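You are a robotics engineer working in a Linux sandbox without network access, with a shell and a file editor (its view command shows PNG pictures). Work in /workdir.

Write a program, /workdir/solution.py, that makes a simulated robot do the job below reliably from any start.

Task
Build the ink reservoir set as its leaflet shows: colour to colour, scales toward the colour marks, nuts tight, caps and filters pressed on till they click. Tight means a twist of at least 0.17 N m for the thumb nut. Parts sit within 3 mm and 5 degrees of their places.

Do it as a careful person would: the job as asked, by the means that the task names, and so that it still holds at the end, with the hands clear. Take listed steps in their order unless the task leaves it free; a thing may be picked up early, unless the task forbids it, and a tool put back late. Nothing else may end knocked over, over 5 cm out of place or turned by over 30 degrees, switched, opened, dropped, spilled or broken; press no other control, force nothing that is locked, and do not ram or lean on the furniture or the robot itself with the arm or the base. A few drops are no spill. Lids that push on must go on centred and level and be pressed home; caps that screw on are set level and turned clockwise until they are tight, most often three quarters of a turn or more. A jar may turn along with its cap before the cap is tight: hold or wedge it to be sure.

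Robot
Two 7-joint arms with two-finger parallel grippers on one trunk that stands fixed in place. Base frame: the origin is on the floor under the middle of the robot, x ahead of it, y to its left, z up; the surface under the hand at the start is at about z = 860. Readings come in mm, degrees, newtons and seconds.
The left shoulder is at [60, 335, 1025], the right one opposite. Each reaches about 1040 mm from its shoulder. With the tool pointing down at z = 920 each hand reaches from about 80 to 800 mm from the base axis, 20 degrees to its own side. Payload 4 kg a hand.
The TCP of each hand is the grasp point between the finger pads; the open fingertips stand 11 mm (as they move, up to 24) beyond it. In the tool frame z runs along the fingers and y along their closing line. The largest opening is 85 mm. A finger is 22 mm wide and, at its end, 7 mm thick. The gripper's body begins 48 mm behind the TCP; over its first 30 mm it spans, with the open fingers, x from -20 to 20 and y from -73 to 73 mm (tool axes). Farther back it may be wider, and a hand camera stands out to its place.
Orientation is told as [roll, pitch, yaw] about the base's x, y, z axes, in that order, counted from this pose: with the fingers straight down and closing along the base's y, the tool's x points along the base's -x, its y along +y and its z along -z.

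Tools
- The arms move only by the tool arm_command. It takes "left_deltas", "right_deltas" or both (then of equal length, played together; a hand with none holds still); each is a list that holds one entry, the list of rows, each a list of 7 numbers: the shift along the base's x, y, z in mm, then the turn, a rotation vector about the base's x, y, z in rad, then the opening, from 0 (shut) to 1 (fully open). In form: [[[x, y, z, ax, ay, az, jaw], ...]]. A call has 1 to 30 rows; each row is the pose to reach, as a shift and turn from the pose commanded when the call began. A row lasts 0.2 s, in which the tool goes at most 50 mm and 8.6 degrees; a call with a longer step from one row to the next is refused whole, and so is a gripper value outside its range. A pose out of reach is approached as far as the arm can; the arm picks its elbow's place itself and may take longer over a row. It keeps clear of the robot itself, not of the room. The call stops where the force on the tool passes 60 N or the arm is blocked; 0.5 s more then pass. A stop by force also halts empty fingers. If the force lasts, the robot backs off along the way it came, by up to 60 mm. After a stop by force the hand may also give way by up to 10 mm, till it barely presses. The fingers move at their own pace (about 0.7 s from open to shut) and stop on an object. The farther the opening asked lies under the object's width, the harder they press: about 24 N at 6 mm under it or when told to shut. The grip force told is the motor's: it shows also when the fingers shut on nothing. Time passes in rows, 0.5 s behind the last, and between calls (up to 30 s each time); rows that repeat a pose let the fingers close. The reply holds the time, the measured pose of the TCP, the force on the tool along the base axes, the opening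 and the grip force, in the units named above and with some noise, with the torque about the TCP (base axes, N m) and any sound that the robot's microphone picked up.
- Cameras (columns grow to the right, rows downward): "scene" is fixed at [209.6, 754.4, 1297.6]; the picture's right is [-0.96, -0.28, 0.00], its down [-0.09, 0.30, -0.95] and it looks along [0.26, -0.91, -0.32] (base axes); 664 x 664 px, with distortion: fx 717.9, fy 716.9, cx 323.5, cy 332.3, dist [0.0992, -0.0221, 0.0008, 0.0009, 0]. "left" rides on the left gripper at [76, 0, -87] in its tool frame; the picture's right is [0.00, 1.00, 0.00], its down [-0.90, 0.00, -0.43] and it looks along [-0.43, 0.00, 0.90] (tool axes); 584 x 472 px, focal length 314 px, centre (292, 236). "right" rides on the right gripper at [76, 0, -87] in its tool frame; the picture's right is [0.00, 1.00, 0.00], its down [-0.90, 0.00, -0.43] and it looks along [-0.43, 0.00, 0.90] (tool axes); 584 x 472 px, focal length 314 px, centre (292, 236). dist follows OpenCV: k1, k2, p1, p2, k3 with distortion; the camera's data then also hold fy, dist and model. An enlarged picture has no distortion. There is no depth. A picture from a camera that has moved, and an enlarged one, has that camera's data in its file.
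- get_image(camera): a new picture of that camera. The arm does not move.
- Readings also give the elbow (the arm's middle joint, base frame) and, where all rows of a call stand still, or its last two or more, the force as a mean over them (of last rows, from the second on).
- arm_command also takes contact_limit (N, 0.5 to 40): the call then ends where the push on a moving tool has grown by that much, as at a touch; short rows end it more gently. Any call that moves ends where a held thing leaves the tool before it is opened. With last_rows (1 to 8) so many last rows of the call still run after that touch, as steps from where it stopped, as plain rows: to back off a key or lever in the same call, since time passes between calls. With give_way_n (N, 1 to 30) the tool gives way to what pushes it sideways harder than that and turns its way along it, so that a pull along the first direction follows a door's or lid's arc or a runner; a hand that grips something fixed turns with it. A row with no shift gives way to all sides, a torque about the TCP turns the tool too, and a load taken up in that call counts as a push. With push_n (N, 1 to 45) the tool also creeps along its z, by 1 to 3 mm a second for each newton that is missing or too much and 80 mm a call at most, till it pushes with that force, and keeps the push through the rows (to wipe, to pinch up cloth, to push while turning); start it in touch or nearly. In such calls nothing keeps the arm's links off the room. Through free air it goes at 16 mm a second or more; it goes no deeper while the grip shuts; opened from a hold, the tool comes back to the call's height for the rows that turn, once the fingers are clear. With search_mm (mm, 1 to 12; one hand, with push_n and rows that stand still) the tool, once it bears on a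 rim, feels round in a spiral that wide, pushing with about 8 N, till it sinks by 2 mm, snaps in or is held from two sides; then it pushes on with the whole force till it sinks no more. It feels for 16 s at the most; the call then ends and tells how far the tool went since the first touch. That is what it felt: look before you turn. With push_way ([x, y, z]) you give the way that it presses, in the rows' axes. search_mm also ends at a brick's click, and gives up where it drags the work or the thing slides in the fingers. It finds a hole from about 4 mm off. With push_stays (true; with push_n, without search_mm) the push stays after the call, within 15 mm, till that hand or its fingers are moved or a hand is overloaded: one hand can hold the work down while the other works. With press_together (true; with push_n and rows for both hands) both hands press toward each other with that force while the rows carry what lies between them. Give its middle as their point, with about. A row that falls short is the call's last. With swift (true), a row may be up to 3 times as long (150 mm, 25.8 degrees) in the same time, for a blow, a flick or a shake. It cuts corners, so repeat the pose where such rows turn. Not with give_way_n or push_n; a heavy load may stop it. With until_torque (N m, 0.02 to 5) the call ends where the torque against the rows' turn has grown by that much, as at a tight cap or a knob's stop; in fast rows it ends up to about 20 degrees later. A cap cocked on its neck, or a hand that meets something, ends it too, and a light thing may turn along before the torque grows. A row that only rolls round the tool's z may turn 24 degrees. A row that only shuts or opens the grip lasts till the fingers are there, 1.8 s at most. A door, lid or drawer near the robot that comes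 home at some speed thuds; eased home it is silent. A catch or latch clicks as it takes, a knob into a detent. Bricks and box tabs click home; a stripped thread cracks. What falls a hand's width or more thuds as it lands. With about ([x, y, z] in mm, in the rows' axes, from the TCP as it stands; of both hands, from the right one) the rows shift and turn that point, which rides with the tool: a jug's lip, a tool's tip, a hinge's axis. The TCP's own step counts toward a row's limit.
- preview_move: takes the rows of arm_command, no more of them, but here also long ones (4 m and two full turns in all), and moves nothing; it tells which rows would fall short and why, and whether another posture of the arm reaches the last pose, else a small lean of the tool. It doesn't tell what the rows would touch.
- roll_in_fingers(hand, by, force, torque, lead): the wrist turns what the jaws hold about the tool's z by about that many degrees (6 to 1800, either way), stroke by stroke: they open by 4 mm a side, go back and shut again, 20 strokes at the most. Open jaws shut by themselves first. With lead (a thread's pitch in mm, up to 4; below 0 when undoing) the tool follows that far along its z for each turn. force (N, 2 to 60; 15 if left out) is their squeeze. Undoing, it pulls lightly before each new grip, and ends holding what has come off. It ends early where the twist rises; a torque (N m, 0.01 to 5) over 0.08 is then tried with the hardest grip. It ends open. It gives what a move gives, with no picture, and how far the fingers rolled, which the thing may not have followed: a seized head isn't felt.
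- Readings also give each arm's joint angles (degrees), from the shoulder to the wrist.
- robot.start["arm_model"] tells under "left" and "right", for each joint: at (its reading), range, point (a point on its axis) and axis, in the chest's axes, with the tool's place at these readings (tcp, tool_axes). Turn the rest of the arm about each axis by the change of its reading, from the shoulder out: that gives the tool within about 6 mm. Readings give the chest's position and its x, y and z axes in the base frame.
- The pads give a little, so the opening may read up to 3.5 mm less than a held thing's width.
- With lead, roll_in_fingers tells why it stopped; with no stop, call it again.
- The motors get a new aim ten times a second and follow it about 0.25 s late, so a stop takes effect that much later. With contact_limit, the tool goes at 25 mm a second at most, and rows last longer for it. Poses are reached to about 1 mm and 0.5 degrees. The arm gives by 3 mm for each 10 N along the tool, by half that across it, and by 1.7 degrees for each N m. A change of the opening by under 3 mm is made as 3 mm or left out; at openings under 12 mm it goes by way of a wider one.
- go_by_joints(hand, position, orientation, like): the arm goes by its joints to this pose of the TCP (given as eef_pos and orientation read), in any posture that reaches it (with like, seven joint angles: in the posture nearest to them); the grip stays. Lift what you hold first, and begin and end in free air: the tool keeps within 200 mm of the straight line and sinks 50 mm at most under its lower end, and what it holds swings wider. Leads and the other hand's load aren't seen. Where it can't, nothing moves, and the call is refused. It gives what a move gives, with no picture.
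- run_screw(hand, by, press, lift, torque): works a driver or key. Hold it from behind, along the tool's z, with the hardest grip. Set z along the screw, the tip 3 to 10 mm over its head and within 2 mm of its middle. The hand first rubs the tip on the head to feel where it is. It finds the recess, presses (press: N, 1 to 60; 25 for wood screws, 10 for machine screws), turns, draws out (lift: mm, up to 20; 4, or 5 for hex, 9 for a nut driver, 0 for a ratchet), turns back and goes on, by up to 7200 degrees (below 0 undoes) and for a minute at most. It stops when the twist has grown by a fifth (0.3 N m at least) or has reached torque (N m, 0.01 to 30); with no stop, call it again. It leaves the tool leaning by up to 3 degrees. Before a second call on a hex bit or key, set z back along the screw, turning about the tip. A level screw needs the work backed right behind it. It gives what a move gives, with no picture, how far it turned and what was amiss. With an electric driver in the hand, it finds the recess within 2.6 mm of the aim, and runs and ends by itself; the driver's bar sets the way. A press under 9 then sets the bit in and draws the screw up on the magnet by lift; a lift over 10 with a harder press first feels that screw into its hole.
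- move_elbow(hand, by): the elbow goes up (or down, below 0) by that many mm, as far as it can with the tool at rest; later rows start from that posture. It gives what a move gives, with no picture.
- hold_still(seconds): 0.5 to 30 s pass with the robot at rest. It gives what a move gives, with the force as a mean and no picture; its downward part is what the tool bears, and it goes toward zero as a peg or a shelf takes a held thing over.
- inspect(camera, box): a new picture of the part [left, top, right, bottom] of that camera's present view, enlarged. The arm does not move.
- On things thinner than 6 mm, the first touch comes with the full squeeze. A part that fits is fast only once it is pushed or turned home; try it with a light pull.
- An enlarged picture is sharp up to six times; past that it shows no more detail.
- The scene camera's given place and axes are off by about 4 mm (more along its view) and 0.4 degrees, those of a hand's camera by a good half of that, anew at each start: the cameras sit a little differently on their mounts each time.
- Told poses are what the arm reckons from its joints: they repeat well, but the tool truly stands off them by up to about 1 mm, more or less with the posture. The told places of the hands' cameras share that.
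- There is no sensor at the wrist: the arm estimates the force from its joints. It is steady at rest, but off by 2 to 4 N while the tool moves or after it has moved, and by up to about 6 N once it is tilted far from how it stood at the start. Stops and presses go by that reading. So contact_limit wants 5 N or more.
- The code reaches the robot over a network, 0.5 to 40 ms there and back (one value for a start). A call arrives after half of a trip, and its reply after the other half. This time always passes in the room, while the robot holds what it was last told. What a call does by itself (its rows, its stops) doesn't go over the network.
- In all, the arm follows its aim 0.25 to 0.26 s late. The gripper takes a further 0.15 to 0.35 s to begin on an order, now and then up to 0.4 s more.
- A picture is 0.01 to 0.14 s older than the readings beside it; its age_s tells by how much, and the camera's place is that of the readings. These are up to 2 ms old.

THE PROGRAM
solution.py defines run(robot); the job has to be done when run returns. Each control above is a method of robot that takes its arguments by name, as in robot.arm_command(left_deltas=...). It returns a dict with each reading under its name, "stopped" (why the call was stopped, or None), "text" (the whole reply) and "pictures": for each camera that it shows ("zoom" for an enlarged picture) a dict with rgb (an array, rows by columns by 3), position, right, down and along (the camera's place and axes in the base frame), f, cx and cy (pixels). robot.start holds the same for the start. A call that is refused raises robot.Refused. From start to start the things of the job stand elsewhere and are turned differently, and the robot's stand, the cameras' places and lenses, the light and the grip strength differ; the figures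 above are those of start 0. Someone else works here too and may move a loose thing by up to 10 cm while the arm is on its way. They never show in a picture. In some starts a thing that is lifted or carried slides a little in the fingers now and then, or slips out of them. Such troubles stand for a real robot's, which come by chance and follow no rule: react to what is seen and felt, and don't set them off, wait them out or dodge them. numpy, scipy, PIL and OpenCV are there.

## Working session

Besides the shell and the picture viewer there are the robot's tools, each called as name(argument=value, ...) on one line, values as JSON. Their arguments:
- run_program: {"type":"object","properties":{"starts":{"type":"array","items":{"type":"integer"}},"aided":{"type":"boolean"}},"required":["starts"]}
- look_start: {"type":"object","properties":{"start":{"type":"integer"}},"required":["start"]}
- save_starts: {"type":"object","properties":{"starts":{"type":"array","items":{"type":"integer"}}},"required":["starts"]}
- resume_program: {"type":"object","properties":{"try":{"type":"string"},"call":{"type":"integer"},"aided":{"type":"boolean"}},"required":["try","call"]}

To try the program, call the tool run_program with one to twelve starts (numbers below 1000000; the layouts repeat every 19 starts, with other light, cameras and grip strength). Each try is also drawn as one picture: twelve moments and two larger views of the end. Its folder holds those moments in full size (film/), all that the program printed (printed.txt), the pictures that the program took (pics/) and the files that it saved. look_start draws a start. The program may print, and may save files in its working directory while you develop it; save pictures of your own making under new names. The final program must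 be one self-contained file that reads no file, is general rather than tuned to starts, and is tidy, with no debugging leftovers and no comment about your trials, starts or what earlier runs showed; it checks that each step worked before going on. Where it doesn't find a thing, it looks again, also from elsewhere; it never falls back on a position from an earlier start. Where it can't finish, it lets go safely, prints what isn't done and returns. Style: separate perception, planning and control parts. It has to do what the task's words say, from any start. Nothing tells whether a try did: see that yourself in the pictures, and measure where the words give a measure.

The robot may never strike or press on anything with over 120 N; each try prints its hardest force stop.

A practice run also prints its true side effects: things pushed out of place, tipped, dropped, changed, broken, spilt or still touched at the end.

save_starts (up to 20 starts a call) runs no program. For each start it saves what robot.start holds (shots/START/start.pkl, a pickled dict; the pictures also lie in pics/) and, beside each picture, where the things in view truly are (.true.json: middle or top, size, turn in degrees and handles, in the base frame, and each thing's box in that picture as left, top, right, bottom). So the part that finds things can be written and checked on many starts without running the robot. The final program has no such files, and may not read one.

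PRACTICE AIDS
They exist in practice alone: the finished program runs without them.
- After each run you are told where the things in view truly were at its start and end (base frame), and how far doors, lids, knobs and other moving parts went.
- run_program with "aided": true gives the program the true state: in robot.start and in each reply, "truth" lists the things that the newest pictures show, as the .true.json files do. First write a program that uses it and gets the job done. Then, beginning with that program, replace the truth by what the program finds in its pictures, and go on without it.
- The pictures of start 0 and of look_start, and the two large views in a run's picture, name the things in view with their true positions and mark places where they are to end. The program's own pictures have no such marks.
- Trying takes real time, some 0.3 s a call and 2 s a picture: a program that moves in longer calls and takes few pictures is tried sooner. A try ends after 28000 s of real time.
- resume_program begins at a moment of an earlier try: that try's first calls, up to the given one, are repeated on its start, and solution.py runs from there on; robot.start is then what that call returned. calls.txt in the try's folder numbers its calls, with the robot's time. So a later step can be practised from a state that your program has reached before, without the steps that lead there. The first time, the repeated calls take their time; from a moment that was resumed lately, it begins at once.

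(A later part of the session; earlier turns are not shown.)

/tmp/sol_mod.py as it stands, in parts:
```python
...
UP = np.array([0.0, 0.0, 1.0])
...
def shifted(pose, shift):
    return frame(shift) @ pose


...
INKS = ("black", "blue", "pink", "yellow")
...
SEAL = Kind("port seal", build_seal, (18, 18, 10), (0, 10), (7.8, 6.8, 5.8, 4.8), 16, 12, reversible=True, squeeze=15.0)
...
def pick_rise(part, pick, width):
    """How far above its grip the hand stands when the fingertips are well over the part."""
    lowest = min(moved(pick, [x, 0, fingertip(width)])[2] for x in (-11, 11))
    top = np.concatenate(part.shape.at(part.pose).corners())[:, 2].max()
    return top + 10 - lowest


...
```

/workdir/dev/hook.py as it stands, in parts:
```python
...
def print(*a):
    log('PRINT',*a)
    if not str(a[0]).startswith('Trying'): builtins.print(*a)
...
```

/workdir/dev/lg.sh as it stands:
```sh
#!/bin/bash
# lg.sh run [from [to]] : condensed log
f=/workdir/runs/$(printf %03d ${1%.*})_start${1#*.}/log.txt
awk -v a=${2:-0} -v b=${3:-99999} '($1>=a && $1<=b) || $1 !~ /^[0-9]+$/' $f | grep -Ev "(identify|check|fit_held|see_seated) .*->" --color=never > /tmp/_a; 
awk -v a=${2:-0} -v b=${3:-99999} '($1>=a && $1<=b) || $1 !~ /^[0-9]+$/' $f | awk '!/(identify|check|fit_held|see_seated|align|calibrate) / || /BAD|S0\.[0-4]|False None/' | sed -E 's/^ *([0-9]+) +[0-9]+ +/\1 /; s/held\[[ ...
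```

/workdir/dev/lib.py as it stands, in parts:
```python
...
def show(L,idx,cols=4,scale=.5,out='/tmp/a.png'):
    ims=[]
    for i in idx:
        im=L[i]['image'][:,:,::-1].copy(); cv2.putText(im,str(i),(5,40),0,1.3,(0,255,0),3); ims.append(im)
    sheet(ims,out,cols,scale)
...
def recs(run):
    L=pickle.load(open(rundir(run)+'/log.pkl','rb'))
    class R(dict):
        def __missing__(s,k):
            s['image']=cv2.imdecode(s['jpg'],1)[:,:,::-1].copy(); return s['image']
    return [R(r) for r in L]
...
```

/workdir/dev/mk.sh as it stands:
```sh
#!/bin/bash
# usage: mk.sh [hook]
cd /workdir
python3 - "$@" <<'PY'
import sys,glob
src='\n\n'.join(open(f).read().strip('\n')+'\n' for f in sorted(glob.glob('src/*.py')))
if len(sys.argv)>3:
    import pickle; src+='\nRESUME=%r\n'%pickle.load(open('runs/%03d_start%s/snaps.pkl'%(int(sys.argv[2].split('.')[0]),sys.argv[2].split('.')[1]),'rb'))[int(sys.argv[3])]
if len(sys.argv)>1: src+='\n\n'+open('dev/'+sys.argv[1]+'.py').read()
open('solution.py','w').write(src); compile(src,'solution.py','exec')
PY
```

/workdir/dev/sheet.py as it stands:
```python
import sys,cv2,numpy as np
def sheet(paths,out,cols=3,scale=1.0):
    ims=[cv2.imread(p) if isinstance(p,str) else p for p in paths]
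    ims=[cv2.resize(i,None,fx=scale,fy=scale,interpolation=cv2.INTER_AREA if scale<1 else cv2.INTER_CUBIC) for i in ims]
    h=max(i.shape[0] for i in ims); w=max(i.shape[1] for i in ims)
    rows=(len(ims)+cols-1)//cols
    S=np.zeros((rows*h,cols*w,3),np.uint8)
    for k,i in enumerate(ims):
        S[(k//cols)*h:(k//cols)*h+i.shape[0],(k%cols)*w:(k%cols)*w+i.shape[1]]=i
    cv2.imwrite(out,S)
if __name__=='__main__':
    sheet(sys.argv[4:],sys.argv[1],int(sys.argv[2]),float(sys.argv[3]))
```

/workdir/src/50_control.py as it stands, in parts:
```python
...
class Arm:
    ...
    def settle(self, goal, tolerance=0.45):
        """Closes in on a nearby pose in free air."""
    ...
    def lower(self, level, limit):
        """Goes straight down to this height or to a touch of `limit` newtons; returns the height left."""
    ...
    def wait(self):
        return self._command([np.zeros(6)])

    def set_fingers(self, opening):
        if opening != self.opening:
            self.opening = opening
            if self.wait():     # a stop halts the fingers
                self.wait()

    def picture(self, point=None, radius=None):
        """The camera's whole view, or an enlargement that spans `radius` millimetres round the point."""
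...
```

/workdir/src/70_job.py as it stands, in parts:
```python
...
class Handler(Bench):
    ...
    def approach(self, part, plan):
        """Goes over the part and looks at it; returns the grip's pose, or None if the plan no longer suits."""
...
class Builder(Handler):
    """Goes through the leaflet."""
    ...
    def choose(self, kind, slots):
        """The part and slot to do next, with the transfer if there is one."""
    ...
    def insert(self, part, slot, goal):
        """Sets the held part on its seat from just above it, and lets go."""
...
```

```bash
cd /workdir; cat src/30_vision.py src/35_finding.py
```

```text
# ======================================================================================
# Perception: pictures, and shapes fitted to them
# ======================================================================================

class View:
    """A picture with its camera (x to the right, y down, z along the view) and what may hide things in it."""

    def __init__(self, image, camera, focal, centre, hand=NOTHING, others=NOTHING):
        self.image, self.camera, self.focal, self.centre = image, camera, focal, np.asarray(centre, float)
        self.hand, self.others = hand, others
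        self.eye = camera[:3, 3]
        self.size = np.array(image.shape[1::-1])

    def among(self, others):
        return View(self.image, self.camera, self.focal, self.centre, self.hand, others)

    def local(self, points):
        return (np.asarray(points, float) - self.eye) @ self.camera[:3, :3]

    def project(self, points):
        local = self.local(points)
        return local[..., :2] / np.maximum(local[..., 2:], 1.0) * self.focal + self.centre

    def scale(self, points):
        """Pixels to the millimetre at these points."""
        return self.focal / np.maximum(self.local(points)[..., 2], 1.0)

    def contains(self, points, border=2):
        pixels = self.project(points)
        return ((pixels >= border) & (pixels < self.size - 1 - border)).all(-1)

    def on_level(self, pixel, z):
        """The point at height z that shows at this pixel."""
        ray = self.camera[:3, :3] @ [*((np.asarray(pixel) - self.centre) / self.focal), 1]
        return self.eye + ray * (z - self.eye[2]) / min(ray[2], -0.05)

    def sample(self, pixels):
        flat = np.asarray(pixels, np.float32).reshape(len(pixels), -1, 2)
        values = cv2.remap(self.image, flat, None, cv2.INTER_LINEAR, borderMode=cv2.BORDER_REPLICATE)
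        return values.reshape(*np.shape(pixels)[:-1], 3)

    def reduced(self, point, grain):
        """The same view with pixels no finer than `grain` millimetres at the point."""
        factor = min(1 / (grain * self.scale(point)), 1.0)
        image = cv2.resize(self.image, None, fx=factor, fy=factor, interpolation=cv2.INTER_AREA)
        centre = (self.centre + 0.5) * factor - 0.5
        return View(image, self.camera, self.focal * factor, centre, self.hand, self.others)

    def shows(self, points, shape=NOTHING):
        """Which of these points on the shape are hidden neither by itself nor by anything else."""
        start = points + 0.7 * unit(self.eye - points)
        seen = self.contains(points) & ~self.hand.hides(start, self.eye, 1.0)
        seen[seen] &= ~(shape + self.others).hides(start[seen], self.eye, -0.15)
        return seen

    def outline(self, shape, spacing):
        """The shape's visible edge points, their pixels and the edges' normals in the picture."""
        points, tangents = shape.outline(self.eye, spacing)
        seen = self.shows(points, shape)
        points, tangents = points[seen], tangents[seen]
        pixels = self.project(points)
        return points, pixels, unit((self.project(points + tangents) - pixels)[:, ::-1] * [1, -1])

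    def silhouette(self, shape, margin=0.0):
        mask = np.zeros(self.image.shape[:2], np.uint8)
        for corners in shape.corners():
            if self.local(corners)[:, 2].min() > 5:
                hull = cv2.convexHull(np.round(self.project(corners)).astype(np.int32))
                cv2.fillConvexPoly(mask, hull, 1)
                cv2.polylines(mask, [hull], True, 1, max(int(2 * margin * self.scale(corners.mean(0))), 1))
        return mask > 0


Matches = namedtuple("Matches", "view points targets normals weights misses")


def match_edges(view, shape, reach, spacing):
    """Pairs the shape's outline with the strongest picture edges within `reach` millimetres."""
    points, pixels, normals = view.outline(shape, spacing)
    if len(points) == 0:
        return Matches(view, points, pixels, normals, np.zeros(0), np.zeros(0))
    scale = view.scale(points)
    reach = max(reach * np.median(scale), 2.0)
    offsets = np.arange(-np.ceil(reach) - 2, np.ceil(reach) + 2.5)
    line = pixels[:, None] + offsets[:, None] * normals[:, None]
    along = normals[:, None, ::-1] * [1, -1] * max(0.42 * np.median(scale), 0.6)
    profile = sum(view.sample(line + side * along) for side in range(-2, 3)) / 5
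    slope = np.linalg.norm(profile[:, 2:] - profile[:, :-2], axis=-1)
    before, here, after = slope[:, :-2], slope[:, 1:-1], slope[:, 2:]
    contrast = here / (profile[:, 2:-2].mean(-1) + 40)
    strength = contrast ** 2 / (contrast ** 2 + 0.08 ** 2) * ((here >= before) & (here > after))
    best = np.argmax(strength * contrast ** 0.25 * np.exp(-(offsets[2:-2] / reach) ** 2), 1)
    at = np.arange(len(best)), best
    offset = offsets[2:-2][best] + np.clip(
        (after[at] - before[at]) / np.maximum(4 * here[at] - 2 * before[at] - 2 * after[at], 1e-6), -0.5, 0.5)
    return Matches(view, points, pixels + offset[:, None] * normals, normals, strength[at], offset / scale)


Fit = namedtuple("Fit", "pose support matches")


def edge_spacing(shape):
    return max(shape.half.max() / 25, 1.0)


def fit_shape(views, shape, pose, freedom, axes=None, pivot=None, reaches=(2, 1.4, 1, 0.7, 0.5, 0.5)):
    """Moves the shape until its outline lies on the pictures' edges.

    `freedom` is how far it may be off: three shifts, and three turns about its point `pivot`, along
    `axes` (the base's if left out). The support is the share of the outline that found an edge.
    """
    axes = np.eye(3) if axes is None else axes
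    pivot = shape.poses[0, :3, 3] if pivot is None else pivot
    freedom = np.asarray(freedom, float)
    spacing = edge_spacing(shape)
    total = np.zeros(6)
    for reach in reaches:
        placed, centre = shape.at(pose), moved(pose, pivot)
        found = [match_edges(view, placed, reach, spacing) for view in views]
        slopes, misses, weights = [], [], []
        for match in found:
            view = match.view
            rays = (match.targets - view.centre) / view.focal
            across = np.c_[match.normals, -(match.normals * rays).sum(1)] @ view.camera[:3, :3].T
            slopes.append(np.c_[across @ axes, np.radians(np.cross(match.points - centre, across) @ axes)])
            misses.append(match.misses)
            weights.append(match.weights)
        slopes, misses, weights = np.concatenate(slopes) * freedom, np.concatenate(misses), np.concatenate(weights)
        if len(misses) < 8:
            return Fit(pose, 0.0, found)
        step = np.zeros(6)
        for _ in range(4):
            trust = weights / (1 + ((misses - slopes @ step) / (0.4 * reach)) ** 2) / 0.4 ** 2
            step = np.linalg.solve(slopes.T * trust @ slopes + np.eye(6), slopes.T * trust @ misses - total)
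        total += step
        step = (step * freedom).reshape(2, 3) @ axes.T
        pose = frame(centre) @ nudge(step.ravel()) @ frame(-centre) @ pose
    tolerance = 0.35 + 0.5 / np.mean([view.scale(centre) for view in views])
    return Fit(pose, float(np.mean(weights * np.exp(-(misses / tolerance) ** 2))), found)


def calibrate_mount(fits):
    """The camera's error on its mount, and the carrier's pose, from fits of the carrier in several views."""
    start = frame(np.median([fit.pose[:3, 3] for fit in fits], 0), heading(fits[0].pose[:3, 0]))
    on_table = abs(start[2, 3] + TABLE_TOP - TABLE_HEIGHT) < 8
    if on_table:
        start[2, 3] = TABLE_HEIGHT - TABLE_TOP
    spread = np.array([2.5, 2.5, 2.5, 0.3, 0.3, 0.3, 10, 10, 0.3 if on_table else 10, 0.01, 0.01, 3])

    def misses(guess):
        mount, pose = nudge(guess[:6] * spread[:6]), start @ nudge(guess[6:] * spread[6:])
        parts = [guess]
        for fit in fits:
            for view, points, targets, normals, weights, _ in fit.matches:
                local = moved(inverse(view.camera @ mount) @ pose @ inverse(fit.pose), points)
                seen = view.local(points)
                error = (local[:, :2] - seen[:, :2] / seen[:, 2:] * local[:, 2:]) * normals
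                parts.append(error.sum(1) * np.sqrt(weights / max(weights.sum(), 20)) / 0.15)
        return np.concatenate(parts)

    best = least_squares(misses, np.zeros(12)).x * spread
    return nudge(best[:6]), start @ nudge(best[6:])

# ======================================================================================
# Perception: finding the carrier and the parts
# ======================================================================================

SURE, LIKELY = 0.55, 0.36
PAINT_GROUPS = (("orange",), ("yellow", "brass"), ("blue",), ("pink",), ("white",), ("black",))


def paint_maps(image):
    """For each paint, how well each pixel's colour suits it (0 to 1)."""
    hue, saturation, value = cv2.split(cv2.cvtColor(image / 255, cv2.COLOR_RGB2HSV))
    usual = np.median(value[::4, ::4])

    def tinted(centre, width, least):
        return (ramp(np.abs(wrapped(hue - centre)), width + 8, width) * ramp(saturation, least - 0.16, least)
                * ramp(value, 0.06, 0.14))

    grey = ramp(saturation, 0.26, 0.14)
    white = grey * ramp(value / min(usual, 0.7), 0.8, 1.1)
    return {"orange": tinted(12, 9, 0.54), "pink": tinted(335, 15, 0.36), "blue": tinted(205, 16, 0.36),
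            "yellow": tinted(53, 11, 0.52), "brass": np.maximum(tinted(42, 8, 0.6), 0.44 * ramp(value, 0.9, 0.98)),
            "black": np.maximum(grey * ramp(value, 0.65, 0.45), ramp(value, 0.22, 0.12)),
            "white": white, "pale": 0.45 * white + 0.55 * ramp(saturation, 0.34, 0.2)}


Sighting = namedtuple("Sighting", "score rank pose")
UNSEEN = Sighting(0.0, 0.0, None)


def best_of(*sightings):
    return max(sightings, key=lambda sighting: sighting.rank, default=UNSEEN)


class Look:
    """A view with a coarse copy of it, over which a shape's outline and paints can be slid."""

    DIRECTIONS = 8

    def __init__(self, view, point, grain):
        self.view, self.coarse, self.grain = view, view.reduced(point, grain), grain
        image = self.coarse.image
        light = 4 * image.mean(-1, keepdims=True) + 160
        dx, dy = cv2.Sobel(image, -1, 1, 0) / light, cv2.Sobel(image, -1, 0, 1) / light
        angles = np.arange(self.DIRECTIONS) * np.pi / self.DIRECTIONS
        slopes = np.array([np.linalg.norm(dx * np.cos(a) + dy * np.sin(a), axis=-1) for a in angles])
        slopes = np.maximum(slopes - 0.7 * np.roll(slopes, self.DIRECTIONS // 2, 0), 0)
        self.paints = paint_maps(image)
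        self.layers = np.array([*(slopes ** 2 / (slopes ** 2 + 0.12 ** 2)), *self.paints.values()], np.float32)
        self.padded, self.covered = {}, None

    def _slide(self, layers, pixels, span):
        if span not in self.padded:
            padded = np.pad(self.layers, ((0, 0), (span, span), (span, span)))
            self.padded[span] = sliding_window_view(padded, (2 * span + 1,) * 2, (1, 2))
        columns, rows = np.round(pixels).astype(int).T
        return self.padded[span][layers, rows, columns].mean(0)

    def agreement(self, shape, span=0):
        """How well the picture's colours suit the shape's paints, for each shift; None if it is hidden."""
        view = self.coarse
        points, normals, paints = shape.skin(max(shape.half.max() / 9, 2.0))
        facing = (normals * unit(view.eye - points)).sum(1) > 0.25
        points, paints = (points + 0.03 * normals)[facing], paints[facing]
        seen = ~shape.hides(points, view.eye) & view.shows(points)
        total, weight = 0.0, 0.0
        for index, paint in enumerate(self.paints):
            chosen = seen & (paints == paint)
            if chosen.any():
                share = np.sqrt(chosen.sum())
                total += share * self._slide(self.DIRECTIONS + index, view.project(points[chosen]), span)
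                weight += share
        return total / weight if seen.sum() > 0.15 * len(seen) and weight else None

    def scan(self, shape, pose, reach):
        """The best score within `reach` millimetres of the pose, and the pose moved there."""
        view, placed = self.coarse, shape.at(pose)
        anchor = placed.poses[0, :3, 3]
        span = int(reach / self.grain)
        points, pixels, normals = view.outline(placed, max(shape.half.max() / 14, 1.5))
        paint = self.agreement(placed, span)
        if len(points) < 15 or paint is None:
            return UNSEEN._replace(pose=pose)
        directions = np.round(np.arctan2(normals[:, 1], normals[:, 0]) / np.pi * self.DIRECTIONS).astype(int)
        scores = self._slide(directions % self.DIRECTIONS, pixels, span) * (0.3 + 0.7 * paint)
        row, column = np.unravel_index(np.argmax(scores), scores.shape)
        found = view.on_level(view.project(anchor) + [column - span, row - span], anchor[2])
        return Sighting(scores[row, column], scores[row, column], shifted(pose, found - anchor))

    def overflow(self, shape):
        """How much of the shape's main paint shows just outside it, where nothing known could account for it."""
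        view = self.coarse
        if self.covered is None:
            self.covered = view.silhouette(view.hand + view.others, 1.5)
        ring = view.silhouette(shape, 4.5) & ~view.silhouette(shape, 1.8)
        inside, paint = view.silhouette(shape) & ~self.covered, self.paints[shape.paints[0]]
        if shape.paints[0] == "black" and inside.any():
            light = view.image.max(-1) + 8
            paint = paint * ramp(light / np.percentile(light[inside], 30), 1.7, 1.3)
        return paint[ring & ~self.covered].sum() / max(ring.sum(), 1)

    def fit(self, shape, pose, freedom, crisp=1.0, **options):
        """Fits the shape and scores it by edges and colours; the rank also counts how much outline it explains."""
        fit = fit_shape([self.view], shape, pose, freedom, **options)
        placed, count = shape.at(fit.pose), len(fit.matches[0].points)
        paint = self.agreement(placed)
        if paint is None or count < 25:
            return UNSEEN._replace(pose=pose)
        in_sight = count / len(shape.at(fit.pose).outline(self.view.eye, edge_spacing(shape))[0])
        shadows = {"black": 0.25, "pale": 1.0}.get(shape.paints[0], 0.0)
        score = (fit.support / crisp * (0.35 + 0.65 * min(paint.item() / 0.8, 1))
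                 * ramp(in_sight, 0.05, 0.35) * ramp(self.overflow(placed) - shadows, 0.5, 0))
        return Sighting(score, score * count ** 0.4, fit.pose)


def blob_peaks(mask, least):
    """The middles of the mask's blobs with their inner radii (pixels), largest first."""
    mask = binary_fill_holes(cv2.morphologyEx(mask.astype(np.uint8), cv2.MORPH_CLOSE, np.ones((3, 3), np.uint8)))
    depth = cv2.distanceTransform(mask.astype(np.uint8), cv2.DIST_L2, 5)
    while True:
        _, radius, _, pixel = cv2.minMaxLoc(depth)
        if radius < least:
            return
        yield np.array(pixel, float), radius
        cv2.circle(depth, pixel, int(1.5 * radius + 9), 0, -1)


def find_carrier(view):
    """The carrier's pose in a picture of the bench, as a sighting."""
    floor = TABLE_HEIGHT - TABLE_TOP
    look = Look(view, view.on_level(view.centre, floor), 1.3)
    dark = (look.paints["black"] > 0.4) & ~look.coarse.silhouette(view.hand, 3)
    seeds = [look.coarse.on_level(pixel, floor) for pixel, _ in blob_peaks(dark, 9)]
    seeds = [seed for seed in seeds if 350 < seed[0] < 800 and abs(seed[1]) < 350][:10]
    shape, best = carrier_shape(), UNSEEN
    scans = [look.scan(shape, frame(seed, yaw), 70) for seed in seeds for yaw in (0, -5, 5, -10, 10)]
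    for rough in sorted(scans, key=lambda scan: -scan.rank)[:3]:
        closer = best_of(*(look.scan(shape, rough.pose @ frame((0, y, 0), yaw), 12)
                           for y in (0, -50, 50) for yaw in (0, -2, 2)))
        best = best_of(best, look.fit(shape, closer.pose, (3, 3, 3, 0, 0, 2), reaches=(3, 2, 2, 1.5)))
    return best


def refit_carrier(view, pose):
    """The carrier's fit in a view whose camera may be a few millimetres off."""
    look = Look(view, pose[:3, 3], 0.7)
    rough = best_of(*(look.scan(carrier_shape(), shifted(pose, UP * z), 9) for z in (0, -4, 4)))
    return fit_shape([view], carrier_shape(), rough.pose, (3, 3, 3, 0.4, 0.4, 1))


def grey_gains(fits):
    """The colour gains that make the carrier's plastic grey."""
    points, normals, paints = carrier_shape().skin(6)
    points = points[(normals[:, 2] > 0.9) & (paints == "black")]
    colours = []
    for fit in fits:
        view, placed = fit.matches[0].view, moved(fit.pose, points)
        colours.append(view.sample(view.project(placed[view.shows(placed, carrier_shape().at(fit.pose))])))
    colours = np.concatenate(colours)
    tint = np.median(colours / colours.mean(1, keepdims=True), 0)
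    return (tint[1] / tint).astype(np.float32)


def read_marks(view, carrier):
    """How well each bay's colour mark suits each ink."""
    paints, votes = paint_maps(view.image), np.zeros((len(BAYS), len(INKS)))
    for bay, y in enumerate(BAYS):
        points = moved(carrier, [(-31.6, y + run, z) for run in (-13, -11, -9, 9, 11, 13) for z in (6, 8, 10)])
        points = points[view.shows(points, carrier_shape().at(carrier))]
        if len(points) and -unit(view.eye - points[0]) @ carrier[:3, 0] > 0.25:
            columns, rows = np.round(view.project(points)).astype(int).T
            votes[bay] = [paints[ink][rows, columns].sum() / 18 for ink in INKS]
    return votes


def look_at(view, part, point, world):
    """A look for this part about the point, among the known things that may hide it."""
    others = world.things(without=[part]).near([point, (point + view.eye) / 2], 110 + max(part.kind.size) / 2)
    return Look(view.among(others), point, 0.6 if part.kind.round else 1.2)


def resting_turns(kind, usual):
    """The usual ways a part lies, or the other ones."""
    if kind is BAR:
        return [frame(yaw=yaw) for yaw in (range(-8, 12, 4) if usual else range(-88, 92, 4))]
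    if not kind.round:
        falls = [frame()] if usual else [frame(pitch=90) @ frame(yaw=spin) for spin in (0, 90, 180, 270)]
        return [frame(yaw=yaw) @ fall for yaw in range(0, 360, 12) for fall in falls]
    if usual:
        return [frame()] if kind.reversible else [frame(), frame(pitch=180)]
    return ([frame(yaw=yaw, pitch=20) for yaw in range(0, 360, 60)]
            + [frame(yaw=yaw, pitch=76 if kind is FILTER else 90) for yaw in range(0, 360, 20)])


def laid(part, turn, view, pixel, level):
    """The part turned so, resting on this level, with its middle showing at the pixel."""
    middle = moved(turn, UP * part.kind.size[2] / 2)
    foot = np.concatenate(part.shape.at(turn).corners())[:, 2].min()
    return shifted(turn, view.on_level(pixel, level + middle[2] - foot) - middle)


def lies_square(part, pose):
    """Whether the part lies on one of its flat faces."""
    return np.abs(pose[2, 2 if part.kind.round else slice(3)]).max() > 0.9998


def refine(looks, part, pose, square, world):
    """Fits the part to all the looks at once; the first one has the last word on its place."""
    spin = 6 * (not part.kind.round or not lies_square(part, pose))
    freedom = (3, 3, 0, 0, 0, spin) if square else (3, 3, 2.5, 8, 8 * (part.kind is not BAR), spin)
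    axes = pose[:3, :3] if part.kind is BAR and not square else None
    pose = fit_shape([look.view for look in looks], part.shape, pose, freedom, axes).pose
    each = [look.fit(part.shape, pose, (1, 1, 0, 0, 0, 0), part.kind.crisp, reaches=(1.2, 0.7, 0.5)) for look in looks]
    spread = max(np.linalg.norm(seen.pose[:3, 3] - each[0].pose[:3, 3]) for seen in each)
    score, rank = np.mean([seen[:2] for seen in each], 0) * np.exp(-(spread / 3.5) ** 2)
    if not world.bears(part, pose):
        score, rank = 0.85 * score, 0.8 * rank
    return Sighting(score, rank * (1 if square else 0.9), each[0].pose)


def locate(looks, part, pixel, reach, world, usual):
    """The best sighting of the part about this pixel of the first look."""
    look, turns, scans = looks[0], resting_turns(part.kind, usual), []
    for level in world.levels():
        half = part.kind.size[2] / 2
        foot = look.view.on_level(pixel, level + half) - UP * half
        if level < world.carrier[2, 3] - 1 or part.kind is BAR or world.has_surface(foot, without=[part]):
            scans += [look.scan(part.shape, laid(part, turn, look.view, pixel, level), reach) for turn in turns]
    scans = sorted((scan for scan in scans if scan.score > 0.1), key=lambda scan: -scan.rank)[:12]
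    flat = [lies_square(part, scan.pose) and world.bears(part, scan.pose) for scan in scans]
    chosen = [(scan, True) for scan, square in zip(scans, flat) if square][:3]
    chosen += [(scan, False) for scan, square in zip(scans, flat) if not square][:2 if usual else 4]
    return best_of(*(refine(looks, part, scan.pose, square, world) for scan, square in chosen))


def hollow_on_top(looks, pose):
    """Whether the looks show a cap's hollow at the end where this pose has its top."""
    votes = 0.0
    for look, (z, outward) in product(looks, ((0, -1), (CAP.size[2], 1))):
        view = look.view
        rings = [moved(pose, _circle(32, 0) * radius + UP * z) for radius in (7.3, 9.2)]
        seen = view.shows(rings[0]) & view.shows(rings[1])
        if seen.mean() > 0.5 and outward * unit(view.eye - rings[0][0]) @ pose[:3, 2] > 0.4:
            inner, rim = (view.sample(view.project(ring[seen])).sum(-1) + 15 for ring in rings)
            votes += outward * np.clip(np.percentile(np.log(rim / inner), 75) - 0.4, -0.3, 0.3)
    return votes > 0


def settled(looks, part, sighting, world):
    """The sighting, or a leaning one if that suits the looks clearly better, with the part's top at the right end."""
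    if sighting.score > 0.2 and lies_square(part, sighting.pose):
        leaning = refine(looks, part, sighting.pose, False, world)
        if angle_between(leaning.pose[:3, 2], sighting.pose[:3, 2]) > (10 if part.kind.round else 3):
            sighting = best_of(sighting, leaning)
    if sighting.score and (hollow_on_top(looks, sighting.pose) if part.kind is CAP else
                           part.kind.reversible and lean(sighting.pose) > 90):
        return sighting._replace(pose=sighting.pose @ frame(UP * part.kind.size[2], pitch=180))
    return sighting


def track(looks, part, world):
    """The part's sighting at or near the place where it is thought to be."""
    rough = looks[0].scan(part.shape, part.pose, 4)
    best = refine(looks, part, rough.pose, lies_square(part, part.pose), world)
    for usual, enough in ((True, 0.8), (False, 0.7 if part.kind.round else SURE)):
        if best.score < enough:
            best = best_of(best, locate(looks, part, looks[0].view.project(part.middle), 12, world, usual))
    return settled(looks, part, best, world)


def see_seated(look, part):
    """The sighting of a part that should stand upright close to its noted pose."""
    rough = look.scan(part.shape, part.pose, 2)
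    return look.fit(part.shape, rough.pose, (1, 1, 0.3, 0.1, 0.1, 0.5 * (not part.kind.round)), part.kind.crisp)


def is_exposed(view, part, world):
    """Whether most of the part's top shows in the view."""
    points = part.middle + _circle(8, 0) * min(part.kind.size[:2]) * 0.4 + UP * part.kind.size[2] / 2
    return view.among(world.things(without=[part])).shows(points).mean() > 0.7


def looks_absent(look, part, world):
    """Whether the part's colours are not where it should show in a whole picture."""
    if not look.view.contains(part.middle, 25) or not is_exposed(look.view, part, world):
        return False
    look.coarse = look.coarse.among(world.things(without=[part]))
    paint = look.agreement(part.shape.at(part.pose), 2)
    return paint is not None and paint.max() < 0.25


def over_first_hit(view, pixel, solids, floor):
    """The point on this pixel's ray that lies a little higher than where it first meets the solids."""
    ray = np.array([view.on_level(pixel, floor + z) for z in np.arange(104, TABLE_TOP - 4, -2)])
    inside = np.flatnonzero(solids.distance(ray) < 0)
    return ray[max(inside.min(initial=len(ray) - 1) - 4, 0)]


def unexplained(look, world, paints, large, margin):
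    """Points over blobs of these paints, on the tray or within `margin` of it, that no known thing accounts for."""
    view, floor, known, solids = look.coarse, world.carrier[2, 3], world.things(), world.solids()
    colourless = paints[0] in ("black", "white")
    if not colourless:
        known = known[np.isin(known.paints, paints)] + marks_shape().at(world.carrier)
    fingers = view.silhouette(view.hand, 2)
    mask = (np.max([look.paints[paint] for paint in paints], 0) > 0.45) & ~(view.silhouette(known, 1.5) | fingers)
    room = cv2.distanceTransform(np.pad(~fingers, 1).astype(np.uint8), cv2.DIST_L2, 5)
    least, most = (11, 60) if large else (4.5, 15) if colourless else (1.6, 20)
    for pixel, radius in blob_peaks(mask, 1.9):
        point = view.on_level(pixel, floor + 35) if large else over_first_hit(view, pixel, solids, floor)
        x, y, _ = moved(inverse(world.tray), point)
        if (TRAY_X[0] - margin - 30 < x < TRAY_X[1] + min(margin + 20, 110) and abs(y) < TRAY_Y[1] + margin
                and least < radius / view.scale(point) < most and np.linalg.norm(point - view.eye) < 430
                and room[int(pixel[1]), int(pixel[0])] > (38 if large else 12) * view.scale(point)):
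            yield point


def pad_contact(part, held, width):
    """The middle of what lies between the pads, in the part's frame; None if nothing does."""
    points = part.shape.skin(min(part.kind.size) / 6, ends=True)[0]
    x, _, z = moved(held, points).T
    between = (np.abs(x) < 11) & (z < fingertip(width) - 0.5)
    return points[between].mean(0) if between.any() else None


def fit_held(view, part, tool, width, lifted):
    """The pose of the held part in the tool's frame, as a sighting.

    One picture hardly tells depth. So the part may have slid either downward or sideways but
    not both: by preference downward once it is lifted, and sideways before.
    """
    shape, start, closing = part.shape, tool @ part.grip.held, tool[:3, 1]
    if part.kind is SEAL:
        shape = Shape(shape.poses, shape.half * [1, min(width / SEAL.size[1], 1), 1], shape.round, shape.paints)
    down = unit(closing * closing[2] - UP)
    pivot = pad_contact(part, part.grip.held, width)
    look = Look(view, start[:3, 3], 0.5 if part.kind.round else 1.0)

    def fit(pose, freedom, weight):
        found = look.fit(shape, pose, freedom, part.kind.crisp, pivot=pivot,
                         axes=np.transpose([np.cross(closing, down), closing, down]))
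        held = inverse(tool) @ found.pose
        return Sighting(found.score, weight * found.rank, held) if pad_contact(part, held, width) is not None else UNSEEN

    def likeliest(slides, pitches, reach):
        centre = start[:3, 3] if pivot is None else moved(start, pivot)
        slips = [frame(centre + down * slide) @ nudge(np.r_[0, 0, 0, pitch * closing]) @ frame(-centre) @ start
                 for slide, pitch in product(slides, pitches)]
        return sorted(((look.scan(shape, slip, reach), slip) for slip in slips), key=lambda pair: -pair[0].rank)[:3]

    def search(slid, pitches, turns, weight):
        if slid:
            return [fit(slip, (0, 0.4, 2, *turns), weight) for _, slip in likeliest(range(-4, 15, 2), pitches, 1.5)]
        return [fit(scan.pose, (2, 0.6, 0, *turns), weight) for scan, _ in likeliest((0,), pitches, 7)]

    shifts = (0, 0.4, 2) if lifted else (2, 0.6, 0)
    slight, loose = (0.3, 0 if part.kind.round else 3, 0), (8 if part.kind is SEAL else 0.3, 8, 0)
    best = fit(start, (*shifts, *slight), 1)
    if best.score < 0.75:
        best = best_of(best, fit(start, (*shifts, *loose), 0.85), *search(lifted, (0,), slight, 0.95))
    if best.score < 0.55:
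        pitches = (0, -10, 10, -20, 20, -32, 32)
        best = best_of(best, *search(True, pitches, loose, 0.8), *search(False, pitches, loose, 0.8))
    return best
```

```bash
cd /workdir; ls runs | tail -30 | tr '\n' ' '; ls runs/028_start6; head -c 600 runs/028_start6/calls.txt; echo; dev/lg.sh 28.6 0 420 | head -90
```

```text
018_start0 019_start0 020_start0 021_start0 022_start0 023_start0 024_start0 024_start1 024_start2 024_start3 025_start10 025_start11 025_start12 025_start13 025_start15 025_start16 025_start17 025_start18 025_start3 025_start4 025_start5 025_start6 026_start0 027_start0 028_start11 028_start12 028_start15 028_start16 028_start17 028_start6 calls.txt
film
film.png
joints.pkl
log.pkl
log.txt
pics
printed.txt
snaps.pkl
solution.py
1 0.1 s get_image
2 1.7 s get_image
3 6.2 s arm_command
4 8.3 s arm_command
5 9.0 s arm_command
6 9.0 s inspect
7 12.6 s arm_command
8 13.3 s arm_command
9 13.3 s inspect
10 17.4 s arm_command
11 18.1 s arm_command
12 18.1 s inspect
13 20.7 s arm_command
14 21.4 s arm_command
15 21.4 s inspect
16 26.8 s arm_command
17 30.7 s arm_command
18 31.4 s arm_command
19 31.4 s inspect
20 34.9 s arm_command
21 35.5 s arm_command
22 35.6 s inspect
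23 39.8 s arm_command
24 40.5 s arm_command
25 40.5 s inspect
26 43.0 s arm_command
27 43.7 s arm_command
28 43.7 s inspect
29 44.6 s arm_command
30 48.8 s arm
33 > survey 
94 identify [401,190.7,906] -> None yellow reservoir [395.9,197.1,858.8]^1.2 err[-3.6,-1.4,-1.7] tilt0 BAD #55 (3.8s)
107 check strap bar -> True [458.3,-46.2,866.1]^0 n1 err[-2.7,3.8,-7.9] tilt0 BAD #65 
110 > advance port seal
110 plan port seal -> T7.4 left 10 pick[688,37,889,0,-10,0] place[604,24,900,90,-10,0]  (12.9s)
110 plan port seal -> T4.5 left 0 pick[561,173,894,165,0,0] place[604,26,899,90,0,0]  (5.3s)
121 lower 893.6 10 -> -0.1 at[560.7,172.6,893.5]^0.2 w26.9 F0.6 T0.08 
135 lower 896.4 10 -> 1.3 at[604.3,25.9,897.7]^0.1 w17.3 F3.8 T0.12 (3.4s)
139 > advance port seal [blue,pink,yellow]
139 plan port seal -> T7.8 left 10 pick[688,37,889,0,-10,0] place[604,-25,900,90,-10,0]  (5.9s)
139 plan port seal -> T6.3 left 0 pick[406,-133,888,180,0,0] place[604,-21,899,90,0,0]  (3.6s)
139 plan port seal -> T4.6 right 0 pick[637,-337,894,-270,0,0] place[604,-24,899,-270,0,0]  
146 check port seal -> False None n0  #78 
147 > advance port seal [blue,pink,yellow]
147 plan port seal -> T8 right 10 pick[685,37,888,0,-10,0] place[604,-28,899,-270,-10,0]  (13.3s)
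147 plan port seal -> T6.3 right 0 pick[406,-133,888,0,0,0] place[604,-21,899,-90,0,0]  (8.4s)
156 lower 887.6 10 -> 0 at[406.7,-132.7,887.6]^0.1 w27.1 F2.9 T-0.17 
160 PRINT Trying again: the fingers did not get the port seal right.
160 > advance port seal [blue,pink,yellow]
160 plan port seal -> T8 right 10 pick[685,37,888,0,-10,0] place[604,-28,899,-270,-10,0]  (6.8s)
171 lower 888.2 10 -> -0.9 at[684.6,37.6,887.3]^10.1 w27.6 F0.2 T-0.13 
187 lower 898.2 10 -> 0.5 at[604.1,-29.1,898.7]^10 w17.3 F1.1 T-0.18 
191 > advance port seal [pink,yellow]
191 > seek port seal
198 check strap bar -> True [466,-47.4,866]^0 n1 err[5,2.6,-8] tilt0 BAD #93 (3.1s)
199 plan port seal -> T5.9 right 0 pick[406,-133,888,-180,0,0] place[604,-77,898,-90,0,0]  (3.6s)
206 check strap bar -> True [459.4,-52,866]^0 n1 err[-1.6,-2,-8] tilt0 BAD #97 (4.3s)
210 lower 887.5 10 -> 0.2 at[406.4,-131.1,887.7]^0.1 w26.9 F0.2 T-0.22 
216 STOP stopped in row 4 (right hand): the held thing left the tool
216 PRINT Trying again: the right arm was stopped in row 4 (right hand): the held thing left the tool; the commanded pose is now the measured one.
216 > advance port seal [pink,yellow]
216 > seek port seal
222 check strap bar -> True [465.9,-51.8,866]^0 n1 err[4.9,-1.8,-8] tilt0 BAD #101 (4.0s)
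223 > free port seal
223 > set_aside port seal
223 plan port seal -> None  
223 > set_aside strap bar
223 plan strap bar -> T1.5 right 0 pick[466,-52,893,-270,0,0] place[304,41,887,-270,0,0]  
229 check strap bar -> True [461,-40.4,868.8]^2.2 n1 err[0,9.7,-5.2] tilt0 BAD #103 
231 > advance port seal [pink,yellow]
231 > free port seal
231 > set_aside port seal
231 plan port seal -> None  
231 > set_aside strap bar
231 plan strap bar -> T0.5 right 0 pick[461,-39,895,-270,2,0] place[304,41,886,-270,0,0]  
236 check strap bar -> True [461,-41.1,870.7]^1.5 n1 err[0,9,-3.3] tilt0 BAD #106 
239 lower 896.5 10 -> -0.4 at[461.3,-40.9,896.1]^1.4 w25.2 F0.7 T-0.1 
242 fit_held strap bar -> S0.62 [-0.2,0.1,25.8]^0.1 err[0.1,8.9,-3.7] tilt0 BAD w16.1 #108 
242 > put_down strap bar T0.5 right 0 pick[461,-39,895,-270,2,0] place[304,41,886,-270,0,0]
244 fit_held strap bar -> S0.67 [-0.1,-0,25.3]^0.8 err[-0.1,8.8,-2.6] tilt0 BAD w16.1 #109 
246 fit_held strap bar -> S0.55 [-0.5,0.5,25.3]^2 err[0.1,9.5,-3.1] tilt2 BAD w16.1 #110 
248 fit_held strap bar -> S0.69 [-0.6,-0.1,23.1]^3.9 err[0.4,9.5,-0.5] tilt1 BAD w16.1 #111 
250 fit_held strap bar -> S0.61 [-0.6,0,23.1]^3.8 err[0.5,8.6,-1.5] tilt2 BAD w16.1 #112 
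252 fit_held strap bar -> S0.62 [-0.6,-0,23]^3.4 err[0.6,9.2,-1.2] tilt2 BAD w16.1 #113 
256 lower 886.3 6 -> -0.6 at[304.4,41.9,885.7]^3.2 w16.1 F0.9 T-0.09 
260 > advance port seal [pink,yellow]
260 > free port seal
260 > set_aside port seal
260 plan port seal -> None  
269 PRINT Trying again: there is no way to take the port seal.
269 > advance port seal [pink,yellow]
269 plan port seal -> T6.5 right 0 pick[595,-337,894,-255,0,0] place[604,-74,898,-270,0,0]  (5.7s)
280 lower 894.4 10 -> -0.2 at[594,-334.9,894.2]^1.3 w27.1 F2.2 T-0.1 
284 PRINT Trying again: the fingers did not get the port seal right.
284 > advance port seal [pink,yellow]
284 > free port seal
284 > set_aside port seal
284 plan port seal -> None  
293 PRINT Trying again: there is no way to take the port seal.
293 > advance port seal [pink,yellow]
293 > free port seal
293 > set_aside port seal
293 plan port seal -> T13.1 left 55 pick[400,-110,889,7,-35,0] place[321,-220,885,30,55,0]  
302 identify [590,-327.2,873] -> None port seal [597.2,-336.4,866]^0 err[3.2,-1.4,-0] tilt0 BAD #126 
302 > advance port seal [pink,yellow]
302 plan port seal -> T6 right 0 pick[597,-336,894,-270,0,0] place[604,-74,898,-270,0,0]  (4.2s)
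310 > advance port seal [pink,yellow]
310 plan port seal -> T6.6 right 0 pick[593,-332,894,-60,0,0] place[604,-77,898,-270,0,0]  (8.2s)
322 lower 893.5 10 -> -0.1 at[593.2,-332.1,893.4]^0 w27.1 F1.2 T-0.1 
324 STOP stopped in row 1 (right hand): the held thing left the tool
326 STOP stopped in row 2 (right hand): the held thing left the tool
326 PRINT Trying again: the right arm was stopped in row 2 (right hand): the held thing left the tool; the commanded pose is now the measured one.
326 > put_down port seal
327 PRINT Trying again: the port seal has slipped out of the fingers.
327 > advance port seal [pink,yellow]
327 > free port seal
327 > set_aside port seal
327 plan port seal -> None  
334 PRINT Trying again: there is no way to take the port seal.
334 > advance port seal [pink,yellow]
```

```bash
cd /workdir; cat > dev/exp_seal.py <<'EOF'
exec(open('/workdir/dev/hook.py').read()) if False else None
EOF
cat dev/hook.py > dev/exp_seal.py
cat >> dev/exp_seal.py <<'EOF'
def build(self):
    def rd(arm,n=3):
        out=[]
        for i in range(n):
            r=STATE['reply']; out.append((r[arm.side+'_grip_width'],r[arm.side+'_grip_force'])); arm.wait()
        return out
    for _ in range(6):
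        part,slot,plan=self.choose(SEAL,list(INKS))
        pick=self.approach(part,plan)
        if pick is not None: break
    arm=self.arm
    for X in (15,14,13,12):
        arm.set_fingers(X); builtins.print('air',X,rd(arm,2)); arm.set_fingers(27)
    rise=pick_rise(part,pick,18); arm.settle(shifted(pick,UP*rise)); arm.lower(pick[2,3],10)
    for X in (15,15,14,13,12,9,0,15):
        arm.set_fingers(X); builtins.print('seal',X,rd(arm,3)); arm.picture(part.middle,22); arm.set_fingers(27)
    arm.rise(30)
Builder.build=build
EOF
dev/mk.sh exp_seal; echo ok
```

```text
ok
```

run_program(starts=[6,10,16], aided=true)

```text
start 6: the program ran to its end; ended at 236 s after 189 calls; force stops 0; side effects: none; picture: runs/029_start6/film.png
truly, at the start (base frame, mm): port seal middle [409.0, -133.0, 865.0], turned 78.0 degrees; black reservoir middle [616.0, 135.0, 910.0], turned -96.0 degrees; port seal middle [688.0, 37.0, 865.0], turned -152.0 degrees; blue reservoir middle [489.0, 148.0, 910.0], turned -74.0 degrees; port seal middle [561.0, 172.0, 871.0], turned 17.0 degrees; pink reservoir middle [632.0, 209.0, 910.0], turned -43.0 degrees; port seal middle [637.0, -337.0, 871.0], turned -105.0 degrees; yellow reservoir middle [399.0, 198.0, 904.0], turned 177.0 degrees; strap bar middle [461.0, -50.0, 878.0], turned -90.0 degrees; thumb nut middle [555.0, -325.0, 873.0], turned 26.0 degrees; thumb nut middle [595.0, -227.0, 873.0], turned 61.0 degrees; black filler cap middle [499.0, 40.0, 873.0], turned -1.0 degrees; blue filler cap middle [520.0, -176.0, 873.0], turned -44.0 degrees; pink filler cap middle [450.0, -332.0, 873.0], turned 110.0 degrees; yellow filler cap middle [687.0, -158.0, 867.0], turned 1.0 degrees; black vent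 filter middle [443.0, -295.0, 876.0], turned -21.0 degrees
truly, at the end (base frame, mm): port seal middle [409.0, -133.0, 865.0], turned 78.0 degrees; black reservoir middle [616.0, 135.0, 910.0], turned -96.0 degrees; blue reservoir middle [489.0, 148.0, 910.0], turned -74.0 degrees; port seal middle [562.0, 173.0, 871.0], turned 21.0 degrees; pink reservoir middle [632.0, 209.0, 910.0], turned -43.0 degrees; port seal middle [637.0, -337.0, 871.0], turned -105.0 degrees; yellow reservoir middle [399.0, 198.0, 904.0], turned 177.0 degrees; strap bar middle [461.0, -50.0, 878.0], turned -90.0 degrees; thumb nut middle [555.0, -325.0, 873.0], turned 26.0 degrees; thumb nut middle [595.0, -227.0, 873.0], turned 61.0 degrees; black filler cap middle [499.0, 40.0, 873.0], turned -1.0 degrees; blue filler cap middle [520.0, -176.0, 873.0], turned -44.0 degrees; pink filler cap middle [450.0, -332.0, 873.0], turned 110.0 degrees; yellow filler cap middle [687.0, -158.0, 867.0], turned 1.0 degrees; black vent filter middle [443.0, -295.0, 876.0], turned -21.0 degrees; blue vent filter middle [510.0, -17.0, 876.0], turned 90.0 degrees
air 15 [(14.9, 0.0), (14.9, 0.0)]
air 14 [(13.7, 0.2), (13.7, 0.2)]
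air 13 [(12.7, 0.0), (12.7, 0.0)]
air 12 [(11.5, 0.0), (11.5, 0.0)]
seal 15 [(16.1, 2.9), (16.1, 3.2), (16.1, 3.3)]
seal 15 [(16.1, 3.2), (16.1, 3.4), (16.1, 2.6)]
seal 14 [(15.6, 3.9), (15.6, 3.9), (15.6, 3.9)]
seal 13 [(14.9, 6.8), (14.9, 6.6), (14.9, 6.7)]
seal 12 [(14.4, 8.5), (14.4, 8.9), (14.4, 8.6)]
seal 9 [(13.2, 15.7), (13.2, 15.8), (13.2, 15.6)]
seal 0 [(12.0, 25.9), (12.0, 26.1), (12.0, 26.8)]
seal 15 [(15.6, 4.0), (15.6, 3.7), (15.6, 4.1)]
Not done: 4 x port seal.
Not done: 4 x reservoir.
Not done: 1 x strap bar.
Not done: 2 x thumb nut.
Not done: 4 x filler cap.
Not done: 4 x vent filter.

start 10: the program ran to its end; ended at 246 s after 186 calls; force stops 0; side effects: none; picture: runs/029_start10/film.png
truly, at the start (base frame, mm): port seal middle [401.0, -145.0, 865.0], turned -81.0 degrees; black reservoir middle [612.0, 148.0, 910.0], turned 0.0 degrees; port seal middle [657.0, 117.0, 871.0], turned -35.0 degrees; blue reservoir middle [490.0, 142.0, 910.0], turned 113.0 degrees; port seal middle [402.0, 74.0, 865.0], turned -2.0 degrees; pink reservoir middle [616.0, 215.0, 910.0], turned -88.0 degrees; port seal middle [688.0, -132.0, 865.0], turned -61.0 degrees; yellow reservoir middle [506.0, 215.0, 910.0], turned -84.0 degrees; strap bar middle [461.0, -50.0, 878.0], turned -90.0 degrees; thumb nut middle [587.0, -209.0, 873.0], turned 114.0 degrees; thumb nut middle [523.0, -87.0, 873.0], turned 138.0 degrees; black filler cap middle [464.0, -234.0, 873.0], turned -100.0 degrees; blue filler cap middle [647.0, -314.0, 873.0], turned -134.0 degrees; pink filler cap middle [533.0, -197.0, 873.0], turned 145.0 degrees; yellow filler cap middle [477.0, -329.0, 873.0], turned 116.0 degrees; black vent filter middle [403.0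, -371.0, 870.0], turned 120.0 degrees
truly, at the end (base frame, mm): port seal middle [401.0, -145.0, 865.0], turned -81.0 degrees; black reservoir middle [612.0, 148.0, 910.0], turned 0.0 degrees; port seal middle [657.0, 117.0, 871.0], turned -35.0 degrees; blue reservoir middle [490.0, 142.0, 910.0], turned 113.0 degrees; port seal middle [402.0, 73.0, 865.0], turned 0.0 degrees; pink reservoir middle [616.0, 215.0, 910.0], turned -88.0 degrees; port seal middle [688.0, -132.0, 865.0], turned -61.0 degrees; yellow reservoir middle [506.0, 215.0, 910.0], turned -84.0 degrees; strap bar middle [461.0, -50.0, 878.0], turned -90.0 degrees; thumb nut middle [587.0, -209.0, 873.0], turned 114.0 degrees; thumb nut middle [523.0, -87.0, 873.0], turned 138.0 degrees; black filler cap middle [464.0, -234.0, 873.0], turned -100.0 degrees; blue filler cap middle [647.0, -314.0, 873.0], turned -134.0 degrees; pink filler cap middle [533.0, -197.0, 873.0], turned 145.0 degrees; yellow filler cap middle [477.0, -329.0, 873.0], turned 116.0 degrees; black vent filter middle [403.0, -371.0, 870.0], turned 120.0 degrees
air 15 [(15.2, 0.0), (15.2, 0.1)]
air 14 [(14.1, 0.0), (14.1, 0.0)]
air 13 [(13.1, 0.1), (13.1, 0.0)]
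air 12 [(12.0, 0.1), (12.0, 0.0)]
seal 15 [(16.0, 3.1), (16.0, 2.8), (16.0, 2.9)]
seal 15 [(16.0, 3.5), (16.0, 2.8), (16.0, 2.9)]
seal 14 [(15.2, 5.1), (15.2, 4.9), (15.2, 4.5)]
seal 13 [(15.2, 6.1), (15.2, 5.4), (15.2, 5.8)]
seal 12 [(14.4, 8.2), (14.4, 8.6), (14.4, 8.9)]
seal 9 [(12.8, 17.3), (12.8, 17.5), (12.8, 17.9)]
seal 0 [(11.2, 35.6), (11.2, 35.6), (11.2, 36.0)]
seal 15 [(15.7, 3.5), (15.7, 3.6), (15.7, 3.9)]
Not done: 4 x port seal.
Not done: 4 x reservoir.
Not done: 1 x strap bar.
Not done: 2 x thumb nut.
Not done: 4 x filler cap.
Not done: 4 x vent filter.

start 16: the program ran to its end; ended at 320 s after 206 calls; force stops 0; side effects: none; picture: runs/029_start16/film.png
truly, at the start (base frame, mm): port seal middle [719.0, -296.0, 871.0], turned 22.0 degrees; black reservoir middle [716.0, 85.0, 910.0], turned -96.0 degrees; port seal middle [618.0, -75.0, 871.0], turned -90.0 degrees; blue reservoir middle [630.0, 78.0, 910.0], turned 98.0 degrees; port seal middle [597.0, -181.0, 871.0], turned 6.0 degrees; pink reservoir middle [716.0, 165.0, 910.0], turned -88.0 degrees; port seal middle [637.0, -189.0, 871.0], turned 158.0 degrees; yellow reservoir middle [613.0, 139.0, 910.0], turned -98.0 degrees; strap bar middle [561.0, -100.0, 878.0], turned -90.0 degrees; thumb nut middle [717.0, -365.0, 873.0], turned 178.0 degrees; thumb nut middle [506.0, -121.0, 867.0], turned 140.0 degrees; black filler cap middle [580.0, -376.0, 873.0], turned -10.0 degrees; blue filler cap middle [620.0, -335.0, 873.0], turned 155.0 degrees; pink filler cap middle [629.0, -143.0, 873.0], turned 147.0 degrees; yellow filler cap middle [665.0, -380.0, 873.0], turned -64.0 degrees; black vent filter middle [782.0, -324.0, 870.0], turned 149.0 degrees
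truly, at the end (base frame, mm): black reservoir middle [716.0, 85.0, 910.0], turned -96.0 degrees; port seal middle [618.0, -74.0, 871.0], turned -90.0 degrees; blue reservoir middle [630.0, 78.0, 910.0], turned 98.0 degrees; port seal middle [597.0, -181.0, 871.0], turned 6.0 degrees; pink reservoir middle [716.0, 165.0, 910.0], turned -88.0 degrees; yellow reservoir middle [613.0, 139.0, 910.0], turned -98.0 degrees; strap bar middle [561.0, -100.0, 878.0], turned -90.0 degrees; thumb nut middle [506.0, -121.0, 867.0], turned 140.0 degrees; black filler cap middle [580.0, -376.0, 873.0], turned -10.0 degrees; blue filler cap middle [620.0, -335.0, 873.0], turned 155.0 degrees; blue vent filter middle [542.0, -389.0, 876.0], turned -2.0 degrees; pink vent filter middle [502.0, -200.0, 870.0], turned -55.0 degrees; folded teal t-shirt middle [661.0, -544.0, 891.0], turned -89.0 degrees; folded teal t-shirt middle [671.0, -540.0, 870.0], turned -91.0 degrees; teal t-shirt middle [658.0, 330.0, 882.0], its own corners (two of the hem, then the upper outer ends) [[607.0, 307.0, 863.0], [662.0, 336.0, 862.0], [690.0, 268.0, 861.0], [614.0, 445.0, 861.0]], the middle of its top edge [703.0, 365.0, 862.0], 22% lying open
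air 15 [(15.3, 0.1), (15.3, 0.0)]
air 14 [(13.9, 0.0), (13.9, 0.0)]
air 13 [(13.3, 0.1), (13.3, 0.0)]
air 12 [(11.9, 0.1), (11.9, 0.0)]
seal 15 [(15.3, 4.8), (15.3, 5.4), (15.3, 5.4)]
seal 15 [(12.9, 20.6), (18.0, 0.1), (14.3, 0.1)]
seal 14 [(15.6, 4.3), (15.6, 4.8), (15.6, 4.1)]
seal 13 [(13.6, 12.2), (15.0, 6.0), (15.0, 6.1)]
seal 12 [(14.3, 9.3), (14.3, 8.7), (14.3, 9.3)]
seal 9 [(12.9, 18.0), (12.9, 18.3), (12.9, 17.8)]
seal 0 [(11.6, 33.0), (11.6, 33.0), (11.6, 33.0)]
seal 15 [(16.0, 2.9), (16.0, 3.1), (16.0, 2.9)]
Not done: 4 x port seal.
Not done: 4 x reservoir.
Not done: 1 x strap bar.
Not done: 2 x thumb nut.
Not done: 4 x filler cap.
Not done: 4 x vent filter.
```

```bash
cd /workdir; python3 - <<'EOF'
import sys; sys.path.insert(0,'dev')
from lib import *
L=recs('29.16'); n=len(L); print(n)
show(L,list(range(n-8,n)),4,.5)
EOF
```

```text
79
```

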